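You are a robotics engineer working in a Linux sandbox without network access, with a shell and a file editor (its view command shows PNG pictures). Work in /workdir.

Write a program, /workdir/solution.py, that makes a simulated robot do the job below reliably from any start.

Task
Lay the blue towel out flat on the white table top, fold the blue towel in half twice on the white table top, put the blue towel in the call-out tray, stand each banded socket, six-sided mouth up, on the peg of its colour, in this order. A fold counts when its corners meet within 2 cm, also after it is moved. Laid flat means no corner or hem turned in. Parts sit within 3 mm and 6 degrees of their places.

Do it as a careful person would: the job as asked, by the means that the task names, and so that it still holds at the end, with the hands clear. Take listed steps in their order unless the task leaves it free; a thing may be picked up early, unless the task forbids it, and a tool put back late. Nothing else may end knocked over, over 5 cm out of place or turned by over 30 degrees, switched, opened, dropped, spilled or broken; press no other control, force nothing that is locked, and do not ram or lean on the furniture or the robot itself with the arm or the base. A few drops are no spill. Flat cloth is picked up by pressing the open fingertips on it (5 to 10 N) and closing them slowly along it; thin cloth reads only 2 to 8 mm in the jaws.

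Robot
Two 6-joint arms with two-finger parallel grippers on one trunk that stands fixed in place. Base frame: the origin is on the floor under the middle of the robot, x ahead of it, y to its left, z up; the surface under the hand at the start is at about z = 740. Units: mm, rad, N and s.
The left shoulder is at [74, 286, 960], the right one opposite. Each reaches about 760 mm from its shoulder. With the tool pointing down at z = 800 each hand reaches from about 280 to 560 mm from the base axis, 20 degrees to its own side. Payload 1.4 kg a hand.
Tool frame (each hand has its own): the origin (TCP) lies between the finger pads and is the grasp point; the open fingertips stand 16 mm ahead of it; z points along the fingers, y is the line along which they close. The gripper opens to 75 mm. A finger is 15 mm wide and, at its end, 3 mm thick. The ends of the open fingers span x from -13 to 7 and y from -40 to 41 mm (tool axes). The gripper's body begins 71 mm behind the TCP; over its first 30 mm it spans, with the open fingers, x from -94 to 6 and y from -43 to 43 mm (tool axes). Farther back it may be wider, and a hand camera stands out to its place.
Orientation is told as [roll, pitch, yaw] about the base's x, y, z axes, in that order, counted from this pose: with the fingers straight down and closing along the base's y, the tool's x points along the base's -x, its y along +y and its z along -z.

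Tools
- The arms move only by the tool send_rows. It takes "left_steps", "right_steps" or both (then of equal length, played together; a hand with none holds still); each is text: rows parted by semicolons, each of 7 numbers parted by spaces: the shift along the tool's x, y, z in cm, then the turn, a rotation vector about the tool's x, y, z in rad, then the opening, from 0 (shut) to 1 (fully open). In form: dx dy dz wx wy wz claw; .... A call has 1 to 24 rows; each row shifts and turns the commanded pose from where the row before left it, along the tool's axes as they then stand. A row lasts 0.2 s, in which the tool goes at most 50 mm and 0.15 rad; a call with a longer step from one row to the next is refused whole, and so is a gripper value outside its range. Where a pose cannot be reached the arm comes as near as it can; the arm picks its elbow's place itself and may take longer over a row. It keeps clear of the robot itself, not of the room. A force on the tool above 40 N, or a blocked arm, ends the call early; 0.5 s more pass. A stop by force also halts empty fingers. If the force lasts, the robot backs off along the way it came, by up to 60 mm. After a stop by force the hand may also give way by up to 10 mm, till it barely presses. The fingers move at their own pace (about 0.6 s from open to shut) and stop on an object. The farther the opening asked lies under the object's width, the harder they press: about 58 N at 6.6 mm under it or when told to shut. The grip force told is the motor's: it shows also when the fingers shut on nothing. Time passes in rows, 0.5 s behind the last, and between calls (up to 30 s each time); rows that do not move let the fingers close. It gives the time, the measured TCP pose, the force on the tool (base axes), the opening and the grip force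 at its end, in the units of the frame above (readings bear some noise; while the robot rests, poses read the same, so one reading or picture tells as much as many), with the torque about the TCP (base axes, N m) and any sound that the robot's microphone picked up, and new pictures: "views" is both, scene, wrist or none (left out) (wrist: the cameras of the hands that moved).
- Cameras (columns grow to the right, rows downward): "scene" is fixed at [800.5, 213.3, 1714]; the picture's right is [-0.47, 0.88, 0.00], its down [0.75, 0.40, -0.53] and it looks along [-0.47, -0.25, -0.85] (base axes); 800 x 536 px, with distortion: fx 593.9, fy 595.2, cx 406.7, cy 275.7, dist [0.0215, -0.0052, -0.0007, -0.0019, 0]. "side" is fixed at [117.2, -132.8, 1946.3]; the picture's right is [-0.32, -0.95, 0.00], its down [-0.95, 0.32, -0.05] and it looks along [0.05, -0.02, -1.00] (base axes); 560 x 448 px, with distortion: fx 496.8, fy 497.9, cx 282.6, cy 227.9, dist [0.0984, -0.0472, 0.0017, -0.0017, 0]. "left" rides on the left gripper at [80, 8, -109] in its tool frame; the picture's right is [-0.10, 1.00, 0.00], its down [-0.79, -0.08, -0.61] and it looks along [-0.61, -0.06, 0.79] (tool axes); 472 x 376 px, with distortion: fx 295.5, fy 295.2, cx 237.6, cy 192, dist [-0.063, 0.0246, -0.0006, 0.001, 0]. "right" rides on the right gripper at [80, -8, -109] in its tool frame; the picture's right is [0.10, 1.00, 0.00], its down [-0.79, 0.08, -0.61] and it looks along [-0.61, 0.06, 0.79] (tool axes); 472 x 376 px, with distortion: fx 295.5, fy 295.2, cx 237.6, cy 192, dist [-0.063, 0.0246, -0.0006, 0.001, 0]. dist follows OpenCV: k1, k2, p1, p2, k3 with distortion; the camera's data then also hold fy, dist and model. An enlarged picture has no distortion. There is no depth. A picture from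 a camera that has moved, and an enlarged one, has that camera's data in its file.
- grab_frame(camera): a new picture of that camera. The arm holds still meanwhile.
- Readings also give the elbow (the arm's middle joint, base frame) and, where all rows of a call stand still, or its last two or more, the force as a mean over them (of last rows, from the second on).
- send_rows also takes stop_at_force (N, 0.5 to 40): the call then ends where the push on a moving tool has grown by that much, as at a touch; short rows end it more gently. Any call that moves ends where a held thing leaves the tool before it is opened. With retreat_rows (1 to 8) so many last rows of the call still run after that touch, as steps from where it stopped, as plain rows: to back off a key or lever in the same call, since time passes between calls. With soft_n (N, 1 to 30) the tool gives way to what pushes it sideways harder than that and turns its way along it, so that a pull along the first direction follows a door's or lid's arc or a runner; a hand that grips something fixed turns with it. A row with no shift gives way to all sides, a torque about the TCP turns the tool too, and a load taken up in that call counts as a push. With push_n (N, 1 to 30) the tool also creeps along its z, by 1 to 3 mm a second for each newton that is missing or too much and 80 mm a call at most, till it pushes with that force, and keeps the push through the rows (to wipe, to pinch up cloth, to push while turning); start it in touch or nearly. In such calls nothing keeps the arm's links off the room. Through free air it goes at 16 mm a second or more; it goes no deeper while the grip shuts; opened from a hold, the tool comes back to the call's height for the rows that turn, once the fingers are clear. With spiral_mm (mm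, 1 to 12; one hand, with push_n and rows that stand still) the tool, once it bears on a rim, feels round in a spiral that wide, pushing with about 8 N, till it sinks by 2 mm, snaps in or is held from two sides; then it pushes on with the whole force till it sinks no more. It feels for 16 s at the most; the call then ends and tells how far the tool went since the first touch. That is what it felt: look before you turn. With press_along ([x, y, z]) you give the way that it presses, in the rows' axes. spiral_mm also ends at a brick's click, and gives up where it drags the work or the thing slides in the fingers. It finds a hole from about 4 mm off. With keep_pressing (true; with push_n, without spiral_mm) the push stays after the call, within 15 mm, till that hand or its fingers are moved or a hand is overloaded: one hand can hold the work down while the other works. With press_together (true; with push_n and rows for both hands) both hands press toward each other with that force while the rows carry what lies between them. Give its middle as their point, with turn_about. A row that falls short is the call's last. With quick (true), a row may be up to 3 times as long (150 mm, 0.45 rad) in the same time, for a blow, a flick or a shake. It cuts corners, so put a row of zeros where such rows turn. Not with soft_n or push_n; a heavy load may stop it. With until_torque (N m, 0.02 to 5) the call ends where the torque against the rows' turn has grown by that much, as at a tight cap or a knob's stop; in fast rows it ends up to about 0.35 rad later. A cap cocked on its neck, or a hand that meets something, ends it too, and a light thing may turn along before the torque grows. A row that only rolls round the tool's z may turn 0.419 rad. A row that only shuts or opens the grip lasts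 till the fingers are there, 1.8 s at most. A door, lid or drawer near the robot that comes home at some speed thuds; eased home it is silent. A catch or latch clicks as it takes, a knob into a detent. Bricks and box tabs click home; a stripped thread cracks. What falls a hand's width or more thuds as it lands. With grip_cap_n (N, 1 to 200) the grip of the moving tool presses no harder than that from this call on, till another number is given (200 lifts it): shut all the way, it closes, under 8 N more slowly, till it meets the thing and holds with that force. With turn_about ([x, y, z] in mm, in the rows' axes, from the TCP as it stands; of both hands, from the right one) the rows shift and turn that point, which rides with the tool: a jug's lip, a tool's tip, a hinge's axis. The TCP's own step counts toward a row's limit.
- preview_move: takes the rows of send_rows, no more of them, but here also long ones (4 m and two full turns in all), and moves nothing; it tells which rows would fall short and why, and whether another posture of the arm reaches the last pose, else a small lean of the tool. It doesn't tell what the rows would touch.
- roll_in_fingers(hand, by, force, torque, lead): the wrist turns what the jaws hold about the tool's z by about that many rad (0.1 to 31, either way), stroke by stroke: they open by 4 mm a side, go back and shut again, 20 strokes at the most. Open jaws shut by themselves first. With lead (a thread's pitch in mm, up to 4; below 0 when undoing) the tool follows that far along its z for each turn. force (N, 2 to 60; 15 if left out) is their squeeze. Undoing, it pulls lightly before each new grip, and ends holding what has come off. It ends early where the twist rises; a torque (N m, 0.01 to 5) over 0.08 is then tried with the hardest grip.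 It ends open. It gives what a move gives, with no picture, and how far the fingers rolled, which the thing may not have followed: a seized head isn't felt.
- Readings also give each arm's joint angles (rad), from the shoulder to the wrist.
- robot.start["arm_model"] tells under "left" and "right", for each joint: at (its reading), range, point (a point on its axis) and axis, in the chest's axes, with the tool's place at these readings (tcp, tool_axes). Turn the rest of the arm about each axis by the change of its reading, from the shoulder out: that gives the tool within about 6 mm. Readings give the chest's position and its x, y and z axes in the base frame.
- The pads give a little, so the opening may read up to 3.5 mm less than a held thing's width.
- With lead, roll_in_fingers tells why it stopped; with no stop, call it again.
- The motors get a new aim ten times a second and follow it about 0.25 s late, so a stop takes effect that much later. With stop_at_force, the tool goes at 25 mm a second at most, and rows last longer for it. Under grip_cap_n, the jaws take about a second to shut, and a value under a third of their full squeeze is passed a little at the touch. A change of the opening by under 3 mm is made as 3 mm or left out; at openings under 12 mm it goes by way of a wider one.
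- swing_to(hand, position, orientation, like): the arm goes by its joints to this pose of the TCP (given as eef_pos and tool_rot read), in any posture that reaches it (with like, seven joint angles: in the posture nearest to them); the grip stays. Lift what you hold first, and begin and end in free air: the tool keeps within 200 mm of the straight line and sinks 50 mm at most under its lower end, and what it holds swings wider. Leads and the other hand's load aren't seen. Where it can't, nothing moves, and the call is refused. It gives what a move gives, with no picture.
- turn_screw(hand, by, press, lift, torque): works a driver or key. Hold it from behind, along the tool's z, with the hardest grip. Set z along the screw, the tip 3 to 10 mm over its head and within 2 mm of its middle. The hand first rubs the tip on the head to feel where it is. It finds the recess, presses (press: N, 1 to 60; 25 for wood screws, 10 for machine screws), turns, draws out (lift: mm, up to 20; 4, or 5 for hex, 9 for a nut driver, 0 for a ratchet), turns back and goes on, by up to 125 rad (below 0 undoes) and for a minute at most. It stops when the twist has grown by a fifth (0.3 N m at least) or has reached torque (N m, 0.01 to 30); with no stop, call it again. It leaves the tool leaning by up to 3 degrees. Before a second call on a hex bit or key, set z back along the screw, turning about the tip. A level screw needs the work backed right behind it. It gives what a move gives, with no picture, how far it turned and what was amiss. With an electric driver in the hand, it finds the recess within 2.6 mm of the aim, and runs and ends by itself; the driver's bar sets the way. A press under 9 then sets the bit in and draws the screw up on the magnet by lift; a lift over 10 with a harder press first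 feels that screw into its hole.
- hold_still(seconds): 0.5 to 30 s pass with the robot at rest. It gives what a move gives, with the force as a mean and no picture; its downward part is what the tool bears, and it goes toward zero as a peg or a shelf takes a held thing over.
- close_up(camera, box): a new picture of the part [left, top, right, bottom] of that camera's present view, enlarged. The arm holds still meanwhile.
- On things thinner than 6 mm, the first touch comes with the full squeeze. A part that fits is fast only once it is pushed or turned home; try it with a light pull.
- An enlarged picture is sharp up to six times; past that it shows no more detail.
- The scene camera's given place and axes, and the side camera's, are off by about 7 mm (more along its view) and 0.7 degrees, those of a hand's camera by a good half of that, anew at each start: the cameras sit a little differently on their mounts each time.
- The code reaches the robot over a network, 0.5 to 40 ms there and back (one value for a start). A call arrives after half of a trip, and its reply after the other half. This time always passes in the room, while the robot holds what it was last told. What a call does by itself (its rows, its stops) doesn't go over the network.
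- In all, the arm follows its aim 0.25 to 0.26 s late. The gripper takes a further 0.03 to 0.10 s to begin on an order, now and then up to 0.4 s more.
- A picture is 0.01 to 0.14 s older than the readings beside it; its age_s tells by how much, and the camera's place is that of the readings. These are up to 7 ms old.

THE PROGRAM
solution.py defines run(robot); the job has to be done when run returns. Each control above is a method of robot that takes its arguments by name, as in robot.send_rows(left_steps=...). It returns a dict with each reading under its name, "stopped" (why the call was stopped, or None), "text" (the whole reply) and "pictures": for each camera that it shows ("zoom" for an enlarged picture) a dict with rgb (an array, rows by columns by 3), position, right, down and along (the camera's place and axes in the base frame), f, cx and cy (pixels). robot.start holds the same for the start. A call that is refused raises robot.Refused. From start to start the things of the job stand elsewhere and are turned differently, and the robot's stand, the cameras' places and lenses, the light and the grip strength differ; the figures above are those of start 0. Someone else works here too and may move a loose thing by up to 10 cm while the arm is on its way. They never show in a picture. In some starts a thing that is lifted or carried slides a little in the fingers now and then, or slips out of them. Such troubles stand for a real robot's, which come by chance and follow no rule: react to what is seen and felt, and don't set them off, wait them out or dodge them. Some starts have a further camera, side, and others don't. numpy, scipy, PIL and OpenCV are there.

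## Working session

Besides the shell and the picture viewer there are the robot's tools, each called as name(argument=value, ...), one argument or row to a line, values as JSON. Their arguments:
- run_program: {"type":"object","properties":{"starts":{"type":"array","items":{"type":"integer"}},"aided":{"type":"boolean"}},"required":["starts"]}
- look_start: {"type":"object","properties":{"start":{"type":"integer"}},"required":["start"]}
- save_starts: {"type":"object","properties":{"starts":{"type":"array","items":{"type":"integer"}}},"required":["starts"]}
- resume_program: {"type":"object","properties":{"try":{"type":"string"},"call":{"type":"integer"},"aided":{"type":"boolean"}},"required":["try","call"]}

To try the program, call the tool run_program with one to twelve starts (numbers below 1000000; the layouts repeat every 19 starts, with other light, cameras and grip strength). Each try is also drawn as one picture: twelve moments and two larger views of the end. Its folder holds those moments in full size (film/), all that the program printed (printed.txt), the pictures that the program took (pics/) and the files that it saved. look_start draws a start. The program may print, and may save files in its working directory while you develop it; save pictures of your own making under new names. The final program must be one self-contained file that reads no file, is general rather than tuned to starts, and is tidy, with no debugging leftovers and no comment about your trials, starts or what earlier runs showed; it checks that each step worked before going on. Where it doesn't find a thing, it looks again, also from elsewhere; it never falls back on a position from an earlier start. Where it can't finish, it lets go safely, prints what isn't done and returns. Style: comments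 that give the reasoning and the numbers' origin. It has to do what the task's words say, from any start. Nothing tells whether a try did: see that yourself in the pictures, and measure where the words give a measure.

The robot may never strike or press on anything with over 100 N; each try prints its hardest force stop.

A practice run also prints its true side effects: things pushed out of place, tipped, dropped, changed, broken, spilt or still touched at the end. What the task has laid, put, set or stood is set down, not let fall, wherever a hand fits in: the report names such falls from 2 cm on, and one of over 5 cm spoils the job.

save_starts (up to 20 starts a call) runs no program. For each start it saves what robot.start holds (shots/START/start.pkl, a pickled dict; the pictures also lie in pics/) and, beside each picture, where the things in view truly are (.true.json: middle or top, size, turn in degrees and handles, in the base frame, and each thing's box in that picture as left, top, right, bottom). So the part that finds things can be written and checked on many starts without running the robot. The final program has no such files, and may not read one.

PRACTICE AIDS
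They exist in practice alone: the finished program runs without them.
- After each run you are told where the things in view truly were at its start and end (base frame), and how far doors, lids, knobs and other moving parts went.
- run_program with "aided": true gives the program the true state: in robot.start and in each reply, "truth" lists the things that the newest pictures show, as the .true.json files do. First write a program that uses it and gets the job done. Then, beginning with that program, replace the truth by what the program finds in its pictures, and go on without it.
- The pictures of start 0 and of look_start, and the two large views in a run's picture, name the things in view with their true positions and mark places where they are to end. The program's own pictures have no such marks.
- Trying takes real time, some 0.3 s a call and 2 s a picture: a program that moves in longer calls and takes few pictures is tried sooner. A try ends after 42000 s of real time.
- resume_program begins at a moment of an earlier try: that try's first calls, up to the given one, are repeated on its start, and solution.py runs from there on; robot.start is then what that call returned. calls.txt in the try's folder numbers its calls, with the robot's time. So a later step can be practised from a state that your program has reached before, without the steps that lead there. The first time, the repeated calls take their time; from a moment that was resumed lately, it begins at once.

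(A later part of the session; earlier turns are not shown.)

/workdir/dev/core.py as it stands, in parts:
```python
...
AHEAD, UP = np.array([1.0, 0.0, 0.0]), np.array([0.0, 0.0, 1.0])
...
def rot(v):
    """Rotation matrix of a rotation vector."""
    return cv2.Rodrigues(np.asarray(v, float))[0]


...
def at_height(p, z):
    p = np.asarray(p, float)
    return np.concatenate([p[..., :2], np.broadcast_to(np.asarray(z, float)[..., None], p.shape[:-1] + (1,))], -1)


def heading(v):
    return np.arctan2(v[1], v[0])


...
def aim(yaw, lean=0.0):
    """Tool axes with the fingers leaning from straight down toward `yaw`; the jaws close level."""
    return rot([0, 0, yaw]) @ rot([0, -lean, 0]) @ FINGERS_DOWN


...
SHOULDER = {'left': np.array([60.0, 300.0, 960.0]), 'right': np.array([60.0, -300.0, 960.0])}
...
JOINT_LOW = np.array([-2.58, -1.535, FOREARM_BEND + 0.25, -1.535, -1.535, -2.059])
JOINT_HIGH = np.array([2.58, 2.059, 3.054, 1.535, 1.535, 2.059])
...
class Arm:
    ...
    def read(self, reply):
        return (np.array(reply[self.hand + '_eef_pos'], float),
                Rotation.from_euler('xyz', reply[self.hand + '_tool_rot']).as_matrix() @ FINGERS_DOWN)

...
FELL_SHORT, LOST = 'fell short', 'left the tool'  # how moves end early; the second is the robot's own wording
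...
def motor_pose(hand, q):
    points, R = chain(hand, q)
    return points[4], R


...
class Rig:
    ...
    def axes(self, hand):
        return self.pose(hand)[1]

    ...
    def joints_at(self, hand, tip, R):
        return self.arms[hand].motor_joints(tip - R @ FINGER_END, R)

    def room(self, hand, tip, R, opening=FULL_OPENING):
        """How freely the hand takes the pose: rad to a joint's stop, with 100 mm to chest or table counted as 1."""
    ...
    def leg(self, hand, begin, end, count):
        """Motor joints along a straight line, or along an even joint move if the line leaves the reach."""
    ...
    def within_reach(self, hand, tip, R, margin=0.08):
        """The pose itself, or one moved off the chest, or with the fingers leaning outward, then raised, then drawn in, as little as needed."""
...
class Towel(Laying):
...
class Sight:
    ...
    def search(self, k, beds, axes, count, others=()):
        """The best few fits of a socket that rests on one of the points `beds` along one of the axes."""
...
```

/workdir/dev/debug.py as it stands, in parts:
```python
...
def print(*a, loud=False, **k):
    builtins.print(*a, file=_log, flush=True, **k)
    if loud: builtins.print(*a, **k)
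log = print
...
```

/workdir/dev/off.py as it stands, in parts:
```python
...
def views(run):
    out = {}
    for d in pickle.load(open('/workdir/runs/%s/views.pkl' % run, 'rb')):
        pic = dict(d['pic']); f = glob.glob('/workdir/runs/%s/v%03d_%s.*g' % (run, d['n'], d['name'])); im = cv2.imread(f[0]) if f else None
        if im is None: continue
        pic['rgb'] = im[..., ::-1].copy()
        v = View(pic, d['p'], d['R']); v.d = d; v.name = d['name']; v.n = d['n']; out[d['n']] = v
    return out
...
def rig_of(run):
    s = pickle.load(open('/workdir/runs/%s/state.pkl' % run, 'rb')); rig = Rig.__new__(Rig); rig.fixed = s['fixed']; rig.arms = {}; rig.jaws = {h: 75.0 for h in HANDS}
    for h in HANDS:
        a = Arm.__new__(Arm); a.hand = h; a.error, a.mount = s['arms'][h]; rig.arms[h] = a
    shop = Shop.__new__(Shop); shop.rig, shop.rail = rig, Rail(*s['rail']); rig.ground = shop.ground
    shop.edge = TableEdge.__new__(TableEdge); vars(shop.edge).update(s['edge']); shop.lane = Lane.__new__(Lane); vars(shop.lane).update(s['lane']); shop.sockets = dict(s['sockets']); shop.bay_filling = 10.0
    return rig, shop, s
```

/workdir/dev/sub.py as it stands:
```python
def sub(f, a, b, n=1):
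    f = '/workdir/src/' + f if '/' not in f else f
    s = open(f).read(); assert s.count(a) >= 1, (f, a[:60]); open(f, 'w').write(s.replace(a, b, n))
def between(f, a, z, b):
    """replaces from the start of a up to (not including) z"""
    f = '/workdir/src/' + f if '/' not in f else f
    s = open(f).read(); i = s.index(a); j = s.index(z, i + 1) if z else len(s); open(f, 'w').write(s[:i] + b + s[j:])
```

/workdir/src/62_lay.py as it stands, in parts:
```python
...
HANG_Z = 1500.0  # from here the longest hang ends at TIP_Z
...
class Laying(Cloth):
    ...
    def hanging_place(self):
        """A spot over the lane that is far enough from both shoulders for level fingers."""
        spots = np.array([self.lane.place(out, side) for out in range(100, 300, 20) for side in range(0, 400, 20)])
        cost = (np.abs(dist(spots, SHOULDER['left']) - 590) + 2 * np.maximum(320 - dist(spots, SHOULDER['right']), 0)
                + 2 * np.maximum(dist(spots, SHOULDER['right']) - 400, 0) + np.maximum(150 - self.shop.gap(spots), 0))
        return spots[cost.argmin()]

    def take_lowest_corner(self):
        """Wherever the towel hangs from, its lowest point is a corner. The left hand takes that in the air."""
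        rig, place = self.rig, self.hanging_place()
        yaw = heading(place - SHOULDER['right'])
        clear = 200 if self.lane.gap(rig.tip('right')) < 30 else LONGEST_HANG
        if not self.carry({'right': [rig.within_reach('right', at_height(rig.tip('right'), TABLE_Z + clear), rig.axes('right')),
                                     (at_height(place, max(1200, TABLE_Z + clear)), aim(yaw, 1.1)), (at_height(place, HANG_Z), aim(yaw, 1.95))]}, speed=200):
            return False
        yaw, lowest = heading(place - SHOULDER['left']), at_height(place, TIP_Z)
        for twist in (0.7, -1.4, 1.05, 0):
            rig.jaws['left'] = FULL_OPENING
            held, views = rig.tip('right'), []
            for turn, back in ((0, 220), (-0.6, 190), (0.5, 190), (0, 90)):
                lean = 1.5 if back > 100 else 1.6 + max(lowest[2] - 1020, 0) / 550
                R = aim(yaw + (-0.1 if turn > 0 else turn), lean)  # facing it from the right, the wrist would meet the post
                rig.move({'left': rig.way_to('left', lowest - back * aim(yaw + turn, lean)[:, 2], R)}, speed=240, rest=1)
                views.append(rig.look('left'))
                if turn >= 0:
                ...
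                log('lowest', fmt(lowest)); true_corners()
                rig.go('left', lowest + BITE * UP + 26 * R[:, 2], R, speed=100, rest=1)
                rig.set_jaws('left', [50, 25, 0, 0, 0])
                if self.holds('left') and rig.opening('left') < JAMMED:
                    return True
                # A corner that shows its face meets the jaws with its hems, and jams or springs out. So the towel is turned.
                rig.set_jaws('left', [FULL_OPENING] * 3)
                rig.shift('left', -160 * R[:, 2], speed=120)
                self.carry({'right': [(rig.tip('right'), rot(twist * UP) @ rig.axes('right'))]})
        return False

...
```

```bash
cd /workdir/dev && python3 - <<'EOF'
from off import *
for run in ('152_start56','152_start43','152_start57'):
    rig,shop,s=rig_of(run); t=Towel(shop); place=t.hanging_place(); yaw=heading(place-SHOULDER['right']); print(run,place,yaw)
    for z in (1500,1450,1400,1350,1300):
        print(z,' | '.join('%+.2f: %s'%(tw,(lambda L:'%.2f-%.2f'%(L[0],L[-1]) if L else '-')([l for l in np.arange(0.6,2.4,0.05) if rig.room('right',at_height(place,z),aim(yaw+tw,l),0)>0.03])) for tw in (0,0.35,0.5,0.7,-0.7,1.0)))
EOF
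```

```text
152_start56 [ 375. -200.  742.] 0.30739747312282173
1500 +0.00: 1.85-2.35 | +0.35: 1.85-2.35 | +0.50: 1.85-2.35 | +0.70: 1.80-2.35 | -0.70: 1.80-2.35 | +1.00: 2.15-2.35
1450 +0.00: 1.70-2.35 | +0.35: 1.70-2.35 | +0.50: 1.70-2.35 | +0.70: 1.70-2.35 | -0.70: 1.70-2.35 | +1.00: -
1400 +0.00: 1.50-2.35 | +0.35: 1.50-2.35 | +0.50: 1.50-2.35 | +0.70: 1.55-2.35 | -0.70: 1.55-2.35 | +1.00: -
1350 +0.00: 1.30-2.35 | +0.35: 1.30-2.35 | +0.50: 1.35-2.35 | +0.70: 1.45-2.20 | -0.70: 1.45-2.20 | +1.00: -
1300 +0.00: 1.10-2.35 | +0.35: 1.10-2.35 | +0.50: 1.15-2.25 | +0.70: 1.25-2.05 | -0.70: 1.25-2.05 | +1.00: -
152_start43 [ 375. -250.  742.] 0.15741687272659108
1500 +0.00: 1.85-2.35 | +0.35: 1.85-2.35 | +0.50: 1.85-2.35 | +0.70: 1.80-2.35 | -0.70: 1.80-2.35 | +1.00: 2.20-2.35
1450 +0.00: 1.65-2.35 | +0.35: 1.70-2.35 | +0.50: 1.70-2.35 | +0.70: 1.65-2.35 | -0.70: 1.65-2.35 | +1.00: 2.20-2.20
1400 +0.00: 1.50-2.35 | +0.35: 1.50-2.35 | +0.50: 1.50-2.35 | +0.70: 1.55-2.35 | -0.70: 1.55-2.35 | +1.00: -
1350 +0.00: 1.30-2.35 | +0.35: 1.30-2.35 | +0.50: 1.35-2.35 | +0.70: 1.45-2.25 | -0.70: 1.45-2.25 | +1.00: -
1300 +0.00: 1.10-2.35 | +0.35: 1.10-2.35 | +0.50: 1.15-2.30 | +0.70: 1.30-2.10 | -0.70: 1.30-2.10 | +1.00: -
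152_start57 [ 379.8 -230.9  742. ] 0.21288195629857373
1500 +0.00: 1.85-2.35 | +0.35: 1.85-2.35 | +0.50: 1.85-2.35 | +0.70: 1.80-2.35 | -0.70: 1.80-2.35 | +1.00: 2.15-2.35
1450 +0.00: 1.70-2.35 | +0.35: 1.70-2.35 | +0.50: 1.70-2.35 | +0.70: 1.70-2.35 | -0.70: 1.70-2.35 | +1.00: 2.15-2.25
1400 +0.00: 1.50-2.35 | +0.35: 1.50-2.35 | +0.50: 1.50-2.35 | +0.70: 1.55-2.35 | -0.70: 1.55-2.35 | +1.00: -
1350 +0.00: 1.30-2.35 | +0.35: 1.30-2.35 | +0.50: 1.35-2.35 | +0.70: 1.45-2.25 | -0.70: 1.45-2.25 | +1.00: -
1300 +0.00: 1.10-2.35 | +0.35: 1.10-2.35 | +0.50: 1.15-2.30 | +0.70: 1.30-2.10 | -0.70: 1.30-2.10 | +1.00: -
```

```bash
cd /workdir/dev && python3 - <<'EOF'
from off import *
np.set_printoptions(precision=2)
print(JOINT_LOW,JOINT_HIGH)
run='152_start56'; rig,shop,s=rig_of(run); rig.jaws['right']=0
d=[d for d in pickle.load(open('/workdir/runs/%s/views.pkl'%run,'rb')) if d['n']==491][0]
tip,R=d['poses']['right']; print(tip,rig.joints_at('right',tip,R),rig.room('right',tip,R,0))
R2=rot(0.7*UP)@R; print(rig.joints_at('right',tip,R2),rig.room('right',tip,R2,0))
p=rig.within_reach('right',tip,R2,margin=0.0); print(p[0],rig.joints_at('right',*p))
L=rig.leg('right',(tip,R),p,6); print(L); print([motor_pose('right',q)[0] for q in L])
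t=Towel(shop); place=t.hanging_place(); yaw=heading(place-SHOULDER['right'])
for z in (1500,1400,1300): print([round(rig.room('right',at_height(place,z),aim(yaw+tw,1.95),0),2) for tw in (0,.5,.6,.7,-.5,-.6,-.7)])
EOF
```

```text
[-2.58 -1.53  0.49 -1.53 -1.53 -2.06] [2.58 2.06 3.05 1.53 1.53 2.06]Traceback (most recent call last):
  File "<stdin>", line 5, in <module>
IndexError: list index out of range
```

```bash
cd /workdir/dev && python3 - <<'EOF'
from off import *
np.set_printoptions(precision=2)
run='152_start56'; rig,shop,s=rig_of(run); rig.jaws['right']=0
d=[d for d in pickle.load(open('/workdir/runs/%s/views.pkl'%run,'rb')) if d['n']==493][0]
tip,R=d['poses']['right']; print(tip,rig.joints_at('right',tip,R),rig.room('right',tip,R,0))
R2=rot(0.7*UP)@R; print(rig.joints_at('right',tip,R2),rig.room('right',tip,R2,0))
p=rig.within_reach('right',tip,R2,margin=0.0); print(p[0],rig.joints_at('right',*p))
L=rig.leg('right',(tip,R),p,6); print(L); print([motor_pose('right',q)[0] for q in L])
t=Towel(shop); place=t.hanging_place(); yaw=heading(place-SHOULDER['right'])
for z in (1500,1400,1300): print([round(rig.room('right',at_height(place,z),aim(yaw+tw,1.95),0),2) for tw in (0,.5,.6,.7,-.5,-.6,-.7)])
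EOF
grep -n "def motor_joints" -A25 ../src/30_rig.py; grep -n "^def " ../src/10_geometry.py; sed -n 68,135p ../src/10_geometry.py
```

```text
[ 373.99 -199.27 1394.68] [ 0.35 -0.61  1.71 -0.02  0.02  0.02] 0.9284235279986239
[-0.23 -0.33  1.74 -0.85  1.13  0.89] 0.4083467597946526
[ 373.99 -199.27 1394.68] [-0.23 -0.33  1.74 -0.85  1.13  0.89]
[[ 0.2  -0.6   1.72 -0.04  0.27  0.12]
 [ 0.06 -0.58  1.72 -0.11  0.5   0.23]
 [-0.05 -0.54  1.73 -0.21  0.71  0.34]
 [-0.13 -0.49  1.74 -0.37  0.88  0.48]
 [-0.19 -0.42  1.75 -0.58  1.02  0.66]
 [-0.23 -0.33  1.74 -0.85  1.13  0.89]]
[array([ 335.28, -194.89, 1412.19]), array([ 335.4 , -194.47, 1409.42]), array([ 336.02, -194.48, 1405.83]), array([ 336.94, -194.92, 1401.88]), array([ 338.11, -195.7 , 1397.75]), array([ 339.62, -196.73, 1393.49])]
[np.float64(0.46), np.float64(0.53), np.float64(0.5), np.float64(0.41), np.float64(0.53), np.float64(0.55), np.float64(0.47)]
[np.float64(0.94), np.float64(0.61), np.float64(0.5), np.float64(0.41), np.float64(0.68), np.float64(0.56), np.float64(0.47)]
[np.float64(0.75), np.float64(0.61), np.float64(0.5), np.float64(0.28), np.float64(0.68), np.float64(0.55), np.float64(0.3)]
19:def rot(v):
24:def rotvec(R):
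28:def unit(v):
33:def dist(a, b):
38:def at_height(p, z):
43:def heading(v):
47:def toward(angle):
51:def wrap(angle):
58:def aim(yaw, lean=0.0):
63:def trailing(R, forward, angle):
78:def chain(hand, q):
88:def joints_for(hand, p, R):
# Link lengths and joint ranges as robot.start["arm_model"] gives them. The joints are taken as
# base turn, shoulder, elbow, wrist pitch, wrist yaw and roll.
SHOULDER = {'left': np.array([60.0, 300.0, 960.0]), 'right': np.array([60.0, -300.0, 960.0])}
SHOULDER_OUT, UPPER_ARM, FOREARM, FOREARM_BEND, WRIST = 20.0, 264.0, 252.24, 0.2402, 74.0
WRIST_TO_TCP = np.array([43.6, 0.0, 166.5])
# The elbow is kept 0.25 rad from straight, which costs 4 mm of reach: a stretched arm cannot tell forces.
JOINT_LOW = np.array([-2.58, -1.535, FOREARM_BEND + 0.25, -1.535, -1.535, -2.059])
JOINT_HIGH = np.array([2.58, 2.059, 3.054, 1.535, 1.535, 2.059])


def chain(hand, q):
    """Places of shoulder, elbow, wrist pitch, wrist yaw and TCP, and the tool's axes."""
    R = rot([0, 0, q[0]])
    points = [SHOULDER[hand] + R[:, 0] * SHOULDER_OUT]
    for length, pitch in ((UPPER_ARM, q[1]), (FOREARM, q[1] + q[2] - FOREARM_BEND), (WRIST, q[1] + q[2] + q[3])):
        points.append(points[-1] + length * (np.sin(pitch) * R[:, 0] + np.cos(pitch) * UP))
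    R = R @ rot([0, q[1] + q[2] + q[3], 0]) @ rot([-q[4], 0, 0]) @ rot([0, 0, q[5]])
    return np.array(points + [points[-1] + R @ WRIST_TO_TCP]), R


def joints_for(hand, p, R):
    """Closed-form inverse of chain(), elbow up. Out of reach, the elbow comes out past its stop."""
    w = p - R @ WRIST_TO_TCP - SHOULDER[hand]
    turn = heading(w)
    out, side, z = toward(turn), toward(turn + np.pi / 2), R[:, 2]
    pitch = np.arctan2(z @ out, z[2]) % (2 * np.pi)
    r, h = w @ out - SHOULDER_OUT - WRIST * np.sin(pitch), w[2] - WRIST * np.cos(pitch)
    c = (r * r + h * h - UPPER_ARM ** 2 - FOREARM ** 2) / (2 * UPPER_ARM * FOREARM)
    bend = np.arccos(max(c, -1.0)) if c <= 1 else 1 - c
    shoulder = np.arctan2(r, h) - np.arctan2(FOREARM * np.sin(bend), UPPER_ARM + FOREARM * np.cos(bend))
    x0 = out * np.cos(pitch) - UP * np.sin(pitch)
    return np.array([turn, shoulder, bend + FOREARM_BEND, pitch - shoulder - bend - FOREARM_BEND,
                     np.arcsin(np.clip(z @ side, -1, 1)), np.arctan2(R[:, 0] @ np.cross(z, x0), R[:, 0] @ x0)])


class Arm:
    """Converts between what the motors read and where the hand truly is.

    The task says that the two differ by millimetres and 2 to 6 degrees. That is modelled by a zero
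    error of each joint, sag of the three pitch joints in step with the hand's lever about them,
    a shift of the whole arm and an error of the camera's mount. `error` holds these 18 numbers.
    """
    SPREAD = np.r_[0.02, 0.02, 0.02, 0.05, 0.05, 0.05,  # joint zeros, rad
                   0.02, 0.02, 0.02,                    # sag, rad per metre of lever
                   2.0, 2.0, 2.0,                       # shift, mm
                   3.0, 3.0, 4.0, 0.006, 0.006, 0.006]  # mount: "a good half" of 7 mm and 0.7 degrees
    USUAL = np.r_[np.zeros(6), 0.02, 0.02, 0.02, np.zeros(9)]

    def __init__(self, hand, start):
        self.hand = hand
        self.error = self.USUAL.copy()
        p, R = self.read(start)
        view = View(start['pictures'][hand])
        self.mount = R.T @ (view.p - p), R.T @ view.R

    def read(self, reply):
        return (np.array(reply[self.hand + '_eef_pos'], float),
                Rotation.from_euler('xyz', reply[self.hand + '_tool_rot']).as_matrix() @ FINGERS_DOWN)

    def joint_error(self, q, error):
        points, _ = chain(self.hand, q)
        levers = (points[4] - points[:3]) @ toward(q[0]) / 1000
        return error[:6] + np.r_[0, error[6:9] * levers, 0, 0]

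    def true_pose(self, q, error=None):
        error = self.error if error is None else error
        points, R = chain(self.hand, q + self.joint_error(q, error))
        return points[4] + error[9:12], R
```

```bash
cd /workdir/dev && python3 - <<'EOF'
from sub import *
sub('62_lay.py', "        yaw = heading(place - SHOULDER['right'])\n", "        facing = heading(place - SHOULDER['right'])\n")
sub('62_lay.py', "aim(yaw, 1.1)), (at_height(place, HANG_Z), aim(yaw, 1.95))]", "aim(facing, 1.1)), (at_height(place, HANG_Z), aim(facing, 1.95))]")
sub('62_lay.py', "for twist in (0.7, -1.4, 1.05, 0):", "for twist in (0.7, -0.7, 0.35, 0):")
sub('62_lay.py', "rot(twist * UP) @ rig.axes('right'))]})", "aim(facing + twist, 1.95))]})")
EOF
cd /workdir/runs; grep -h -B1 "^FELL SHORT" 152_*/log.txt 147_*/log.txt | grep -v "^--" | paste - - | cut -c1-150 | awk '$NF>0.7' | head -70
```

```text
  #286 t558 r3 l [257,-198,800] F[3,-8,0] o56.3 g0 | r [213,-590,800] F[-1,2,-1] o56.1 g0 	FELL SHORT 0.9
  #483 t955 r10 l [373,-217,987] F[3,-5,1] o2.2 g57 | r [310,-555,1026] F[-1,2,-3] o2.2 g57 	FELL SHORT 1.4
  #116 t195 r8 l [347,-45,1042] F[-3,2,-1] o75.1 g0 	FELL SHORT 4.6
  #108 t175 r6 l [465,-157,976] F[-2,2,1] o74.9 g0 	FELL SHORT 1.4
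  #110 t197 r9 l [254,-154,932] F[3,-8,1] o1.9 g52 | r [255,-541,941] F[-1,0,-3] o2.2 g52 	FELL SHORT 2.2
  #499 t932 r3 r [526,-29,1133] F[5,2,-3] o2.4 g56 	FELL SHORT 0.9
  #505 t943 r16 l [351,25,1023] F[-4,2,-1] o74.5 g0 	FELL SHORT 4.6
  #514 t953 r8 l [563,-136,1009] F[-8,21,1] o74.5 g0 	FELL SHORT 1.1
  #282 t529 r24 l [486,-138,818] F[-8,6,0] o2.5 g14 | r [506,-547,821] F[-1,3,1] o2.1 g58 	FELL SHORT 1.1
  #251 t476 r24 l [361,-221,872] F[-6,7,0] o2.3 g52 | r [371,-602,873] F[8,-4,0] o2.0 g52 	FELL SHORT 1.0
  #577 t1127 r24 l [487,-226,821] F[-4,3,1] o2.3 g52 | r [468,-624,834] F[1,2,3] o3.0 g5 	FELL SHORT 1.2
  #197 t380 r24 l [486,-135,820] F[-8,7,-1] o1.7 g58 | r [505,-537,824] F[-2,4,2] o3.5 g59 	FELL SHORT 1.1
  #240 t459 r18 l [346,-154,1077] F[-5,2,-10] o1.7 g58 | r [365,-547,1068] F[-6,11,-2] o1.7 g58 	FELL SHORT 0.8
  #245 t466 r24 l [604,-112,1016] F[-8,4,-3] o1.2 g58 | r [646,-580,1041] F[0,3,-1] o1.7 g59 	FELL SHORT 6.2
  #97 t177 r5 r [477,-103,1121] F[-3,-7,-4] o3.0 g56 	FELL SHORT 1.5
  #98 t182 r24 r [477,-102,1121] F[-1,-3,-2] o3.0 g56 	FELL SHORT 1.4
  #99 t188 r24 r [477,-102,1121] F[0,-2,-2] o3.0 g56 	FELL SHORT 1.4
  #114 t206 r12 l [406,-90,980] F[2,-3,-7] o2.2 g56 | r [437,-123,1115] F[0,-3,3] o3.0 g56 	FELL SHORT 5.3
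  #115 t207 r16 l [456,-141,988] F[-2,3,-3] o2.2 g56 | r [468,-107,1116] F[-3,-6,0] o3.0 g56 	FELL SHORT 8.6
  #116 t209 r12 l [409,-96,982] F[-3,0,-12] o2.2 g56 | r [439,-120,1110] F[4,4,9] o3.0 g56 	FELL SHORT 5.8
  #353 t727 r10 l [366,-228,964] F[2,-4,-3] o2.9 g57 | r [304,-554,1020] F[3,-4,2] o2.2 g57 	FELL SHORT 1.8
  #350 t689 r3 l [256,-259,791] F[-2,6,0] o56.2 g0 | r [249,-674,798] F[-1,2,-2] o56.0 g0 	FELL SHORT 1.0
  #177 t303 r12 l [458,-169,974] F[0,0,0] o2.7 g56 | r [489,-130,1135] F[-1,-1,-1] o1.9 g56 	FELL SHORT 8.6
  #178 t303 r12 l [458,-169,974] F[0,0,0] o2.7 g56 | r [489,-130,1135] F[-1,-1,-1] o1.9 g56 	FELL SHORT 8.6
  #179 t304 r12 l [458,-169,974] F[1,0,1] o2.7 g56 | r [489,-130,1135] F[-1,-2,0] o1.9 g56 	FELL SHORT 8.6
  #110 t188 r7 l [503,-128,993] F[-4,4,1] o75.0 g0 	FELL SHORT 1.2
  #112 t193 r13 l [443,-154,1018] F[-1,0,-3] o2.8 g53 | r [400,-206,1128] F[3,3,2] o2.2 g54 	FELL SHORT 5.3
  #113 t195 r15 l [452,-149,1020] F[4,-4,0] o2.8 g54 | r [412,-186,1129] F[-1,-1,-2] o2.2 g54 	FELL SHORT 5.9
  #114 t198 r15 l [441,-155,1023] F[-3,1,-2] o2.8 g54 | r [399,-207,1125] F[2,2,3] o2.2 g54 	FELL SHORT 5.2
  #362 t697 r24 l [296,-198,811] F[-5,6,-1] o2.2 g54 | r [269,-566,813] F[5,0,-2] o4.5 g55 	FELL SHORT 1.2
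  #382 t735 r24 l [485,-223,818] F[-8,7,0] o1.7 g47 | r [482,-635,827] F[0,2,3] o3.0 g51 	FELL SHORT 1.1
  #405 t784 r11 l [352,-242,1008] F[2,-4,-1] o2.0 g44 | r [367,-591,1023] F[5,-5,4] o1.7 g52 	FELL SHORT 0.9
```

```bash
cd /workdir/dev && cat > s10.py <<'EOF'
"""each hanging attempt: held-to-nearest-corner, lowest error, spans, hem ends found, result"""
import glob,re,sys,numpy as np
for run in sys.argv[1:]:
  for d in sorted(glob.glob('/workdir/runs/%s_start*'%run)):
    try: L=open(d+'/log.txt').read().split('\n')
    except OSError: continue
    txt='';t=t0=0;near=False;a0=None;l_tip=r_tip=None
    for i,l in enumerate(L):
        m=re.match(r'\s+#(\d+) t(\d+)',l)
        if m:
            t=int(m.group(2))
            for h,p in re.findall(r' ([lr]) (\[\S+\]) F',l):
                if h=='l': l_tip=np.array(eval(p))
                else: r_tip=np.array(eval(p))
            if 'left the tool' in l and re.search(r'o0\.[0-6] ',l): txt+=' LOST'
        if l.startswith('near hem'): near=True
        if l.startswith('lowest') and L[i+1].startswith('     towel'):
            p=np.array(eval(l.split()[1])); c=np.array(eval(L[i+1].split()[1]))
            if 'L' not in txt: txt+=' R%3.0f z%d'%(np.linalg.norm(c-r_tip,axis=1).min(),r_tip[2]-p[2])
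            txt+=' L%.0f'%np.linalg.norm(c-p,axis=1).min()
        if l.startswith('span'): txt+=' s'+l.split()[1][:3]
        if l.startswith('hem ends'): txt+=' h%d'%((len(l.split())-2)//3)
        if l.startswith('LAY'): txt+=' '+l.split()[2][:3]
        if l.startswith('flat?'):
            a=float(l.split()[5])
            if a0 and not near: print(d[-11:].replace('_start','/'),'%.2f->%.2f %3ds'%(a0,a,t-t0),txt)
            txt='';t0=t;near=False;a0=a if a<0.86 else None
EOF
python3 s10.py 147 152 | sort -k2.7,2.10
```

```text
147/40 0.27->0.23 112s  R190 z260 L67 Fal
147/47 0.25->0.27 190s  R 61 z407 L42 L15 L92 L13 s370 h0 h0 Non
147/48 0.56->0.26 123s  R 58 z299 L53 L95 Non
147/83 0.44->0.27  94s  R 98 z368 L14 s315 h0 Non
152/57 0.20->0.29 151s  R 33 z350 L8 s354 h0 h1 s332 332
152/83 0.37->0.28 113s  R 22 z431 L15 s440 h0 h0 Non
147/38 0.20->0.37 104s  R 70 z395 L14 s360 h0 h0 Non
147/38 0.37->0.34 135s  R 92 z461 L7 s450 h0 h2 s379 379
147/40 0.23->0.35 106s  R140 z290 L7 s247 h0 Non
147/43 0.32->0.34 103s  R 43 z404 L14 s405 h0 h0 Non
147/44 0.35->0.37 113s  R 16 z362 L56 s384 h2 s414 414
147/44 0.37->0.34 120s  R 74 z425 L47 L60 s386 h0 h0 Non
147/47 0.18->0.37 121s  R 73 z395 L13 s376 h0 h0 Non
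147/49 0.32->0.32  98s  R 19 z416 L19 s440 h0 h1 Non
147/49 0.34->0.39 191s  R 45 z401 L25 s382 h1 s437 h2 h3 s433 h0 h5 Non
147/49 0.39->0.32 117s  R 16 z338 L15 s316 h2 s394 394
147/83 0.18->0.30 147s  R169 z311 L12 L87 Non
147/83 0.27->0.36 113s  R 14 z368 L14 s365 h0 h0 Non
147/89 0.22->0.32 167s  R 27 z428 L11 L28 s408 h2 s384 384
152/41 0.20->0.39 141s  R137 z314 L11 s281 h3 s328 328
152/43 0.16->0.32 123s  R 49 z278 L64 Fal
152/47 0.28->0.33 107s  R144 z188 L14 s137 h0 Non
152/48 0.19->0.34 137s  R 31 z305 L88 L60 s164 h0 Non
152/56 0.16->0.36 123s  R 70 z347 L17 s371 h0 h0 Non
152/56 0.31->0.30 138s  R168 z323 L105 L23 L71 Fal
152/56 0.36->0.31 105s  R 35 z422 L17 L15 Non
152/56 0.39->0.37 148s  R 19 z365 L8 L143 L111 Fal
152/57 0.29->0.31 124s  R 47 z434 L14 s447 h2 s386 386
152/66 0.17->0.37 120s  R 73 z425 L10 s398 h0 h2 Non
152/83 0.18->0.37 116s  R165 z308 L25 s291 h0 Non
152/83 0.37->0.37 138s  R 21 z437 L121 L97 L131 L18 Fal
147/40 0.17->0.47 151s  R 64 z281 L20 L115 Non
147/44 0.19->0.41 113s  R 56 z308 L19 s357 h0 h2 Non
147/50 0.18->0.48 158s  R 34 z281 L21 s360 h1 s331 331
147/50 0.39->0.47 128s  R 17 z407 L18 s450 h3 s371 371
147/83 0.36->0.41 144s  R 24 z344 L70 s386 h0 h2 s374 374
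147/83 0.41->0.42  13s  Fal
152/47 0.67->0.42 134s  R 36 z485 L13 L12 s454 h1 h1 Non
152/56 0.30->0.42  92s  R 22 z197 L120 s233 h0 Non
152/56 0.42->0.42 142s  R 25 z404 L23 s471 h2 h2 s375 375
152/89 0.22->0.49 144s  R 25 z428 L12 L25 s411 h0 h2 Non
147/38 0.34->0.55 123s  LOST L11 s393 h3 s358 358
147/41 0.69->0.56 139s  R 20 z401 L55 s417 h2 s392 392
147/43 0.16->0.53 123s  R 47 z296 L55 s313 h0 Non
147/44 0.41->0.51 117s  R 15 z404 L35 s446 h2 s393 393
147/48 0.19->0.56 133s  R 25 z308 L60 L108 s241 h2 Non
147/48 0.26->0.57 131s  R108 z359 L10 L77 s272 h0 Non
147/49 0.24->0.58 190s  R 26 z356 L9 s407 h0 h2 s401 401
147/49 0.32->0.57 152s  R 33 z419 L21 L19 s487 h2 s390 390
147/83 0.42->0.57 129s  R 20 z413 L19 s434 h2 h2 s374 374
152/54 0.20->0.56 133s  R 57 z434 L5 s387 h0 h2 s367 367
152/54 0.46->0.59 127s  R 23 z419 L26 s424 h0 h2 s333 333
152/56 0.42->0.53 138s  R 25 z431 L15 L48 s448 h2 s383 383
152/57 0.31->0.56 120s  R 36 z383 L46 s410 h2 s391 391
152/89 0.49->0.56 114s  R 19 z428 L14 s432 h2 s383 383
152/89 0.55->0.55 151s  R 50 z386 L16 s327 h2 s363 363
147/40 0.47->0.62 177s  R 16 z410 L10 s444 h1 s381 381
147/41 0.20->0.68 169s  R 27 z428 L12 L9 s427 h2 s386 386
147/43 0.34->0.64 116s  R 18 z407 L16 s410 h2 s362 362
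147/43 0.53->0.64 139s  R 21 z443 L9 s431 h0 h2 s367 367
147/44 0.34->0.62 170s  R 17 z434 L89 L146 L39 s452 h2 s383 383
147/48 0.57->0.68 110s  R 17 z446 L12 s460 h3 s351 351
147/50 0.40->0.64 112s  R 25 z446 L13 s451 h1 s389 389
147/57 0.20->0.67 138s  R 31 z350 L5 s362 h0 h2 s383 383
147/83 0.30->0.63 121s  R 24 z452 L13 s434 h2 s361 361
147/89 0.32->0.60 167s  R 51 z395 L11 L11 s432 h2 h2 s371 371
147/89 0.60->0.65 136s  R 19 z449 L7 s450 h2 s371 371
152/41 0.39->0.64 139s  LOST L8 s452 h2 s379 379
152/43 0.32->0.67 131s  R 33 z389 L12 s376 h0 h1 s328 328
152/47 0.18->0.67 187s  R 65 z371 L7 L80 L82 s208 h1 Non
152/47 0.42->0.60 133s  R  9 z443 L9 s454 h1 s373 373
152/50 0.18->0.64 164s  R 49 z275 L22 s296 h1 s375 375
152/52 0.21->0.60 153s  R 46 z362 L24 s384 h0 h2 s349 349
152/52 0.64->0.65 121s  R 10 z416 L14 s459 h2 s379 379
152/54 0.51->0.66 122s  R 21 z458 L3 s463 h2 s378 378
152/56 0.37->0.65 149s  R 20 z428 L10 L4 s487 h2 s402 402
152/66 0.37->0.67 115s  R 25 z464 L13 s459 h2 s376 376
152/83 0.28->0.62 120s  R 20 z419 L7 s449 h2 s382 382
152/89 0.55->0.62 128s  R 23 z428 L14 s442 h2 h2 s399 399
152/89 0.69->0.62 121s  R 19 z449 L9 s446 h2 s381 381
147/40 0.35->0.73 166s  R  3 z428 L13 s473 h1 s394 394
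147/47 0.37->0.70 136s  R 30 z440 L16 s445 h1 s370 370
147/57 0.35->0.73 127s  R 33 z449 L11 s441 h2 h2 s364 364
152/48 0.34->0.70 113s  R 22 z437 L8 s449 h2 s375 375
```

```bash
cd /workdir; ls; wc -l src/*.py; cat dev/p46.py; cat build.sh
```

```text
build.sh
dev
pics
runs
shots
solution.py
src
start0
tmp
   148 src/10_geometry.py
    87 src/20_view.py
   334 src/30_rig.py
   268 src/40_rail.py
    78 src/45_table.py
   217 src/50_outline.py
   266 src/60_towel.py
   350 src/62_lay.py
   302 src/64_fold.py
   203 src/70_sight.py
   309 src/72_sockets.py
   231 src/74_handle.py
    98 src/80_job.py
  2891 total
_run = run
_T = Towel.__init__
def _dT(self, shop):
    save_state(shop.rig, Dbg.cal, edge=vars(shop.edge), lane=vars(shop.lane), sockets=shop.sockets); print('towel begins at', Dbg.n, 't%.0f' % shop.rig.reply['clock'], 'lane', fmt(shop.lane.origin), fmt(shop.lane.out, 2), shop.lane.depth)
    Dbg.verbose = True; Dbg.shop = shop; _T(self, shop)
Towel.__init__ = _dT
_L = Laying.lay_out
def _dL(self, anew):
    o = _L(self, anew); metrics('flat', self); return o
Laying.lay_out = _dL
STOP_AT = 1250
_oot = Shop.out_of_time
Shop.out_of_time = lambda self, share=1.0: share > 0.6 and self.rig.reply['clock'] > STOP_AT
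Sockets.stand_all = lambda self: []
@guarded
def run(robot):
    if round(float(robot.start['pictures']['scene']['position'][0]), 1) in [833.1, 693.9, 1014.3]:
        robot.start['pictures'].pop('side', None); print('NO SIDE', loud=True)
    _run(robot); Dbg.rig.look('scene')
    print('RES end t%.0f' % Dbg.rig.reply['clock'], 'wall %.0f' % (time.time() - Dbg.t0), loud=True)
#!/bin/bash
# build.sh            -> final program;  build.sh dev/x.py -> with debug hooks and that run()
cd /workdir
if [ -z "$1" ]; then python3 dev/strip.py; else cat src/[0-9]*.py dev/debug.py "$@" > solution.py; fi
python3 -c "import ast;ast.parse(open('solution.py').read())"
cat src/[0-9]*.py > dev/core.py
python3 - <<'PY'
import ast, collections, glob
t = ast.parse(''.join(open(f).read() for f in sorted(glob.glob('/workdir/src/[0-9]*.py')))); c = collections.Counter()
for n in t.body:
    if isinstance(n, ast.Assign): c.update(x.id for x in ast.walk(n.targets[0]) if isinstance(x, ast.Name))
    elif isinstance(n, (ast.FunctionDef, ast.ClassDef)): c[n.name] += 1
if max(c.values()) > 1: print('DUPLICATE NAMES', [k for k, v in c.items() if v > 1])
PY
```

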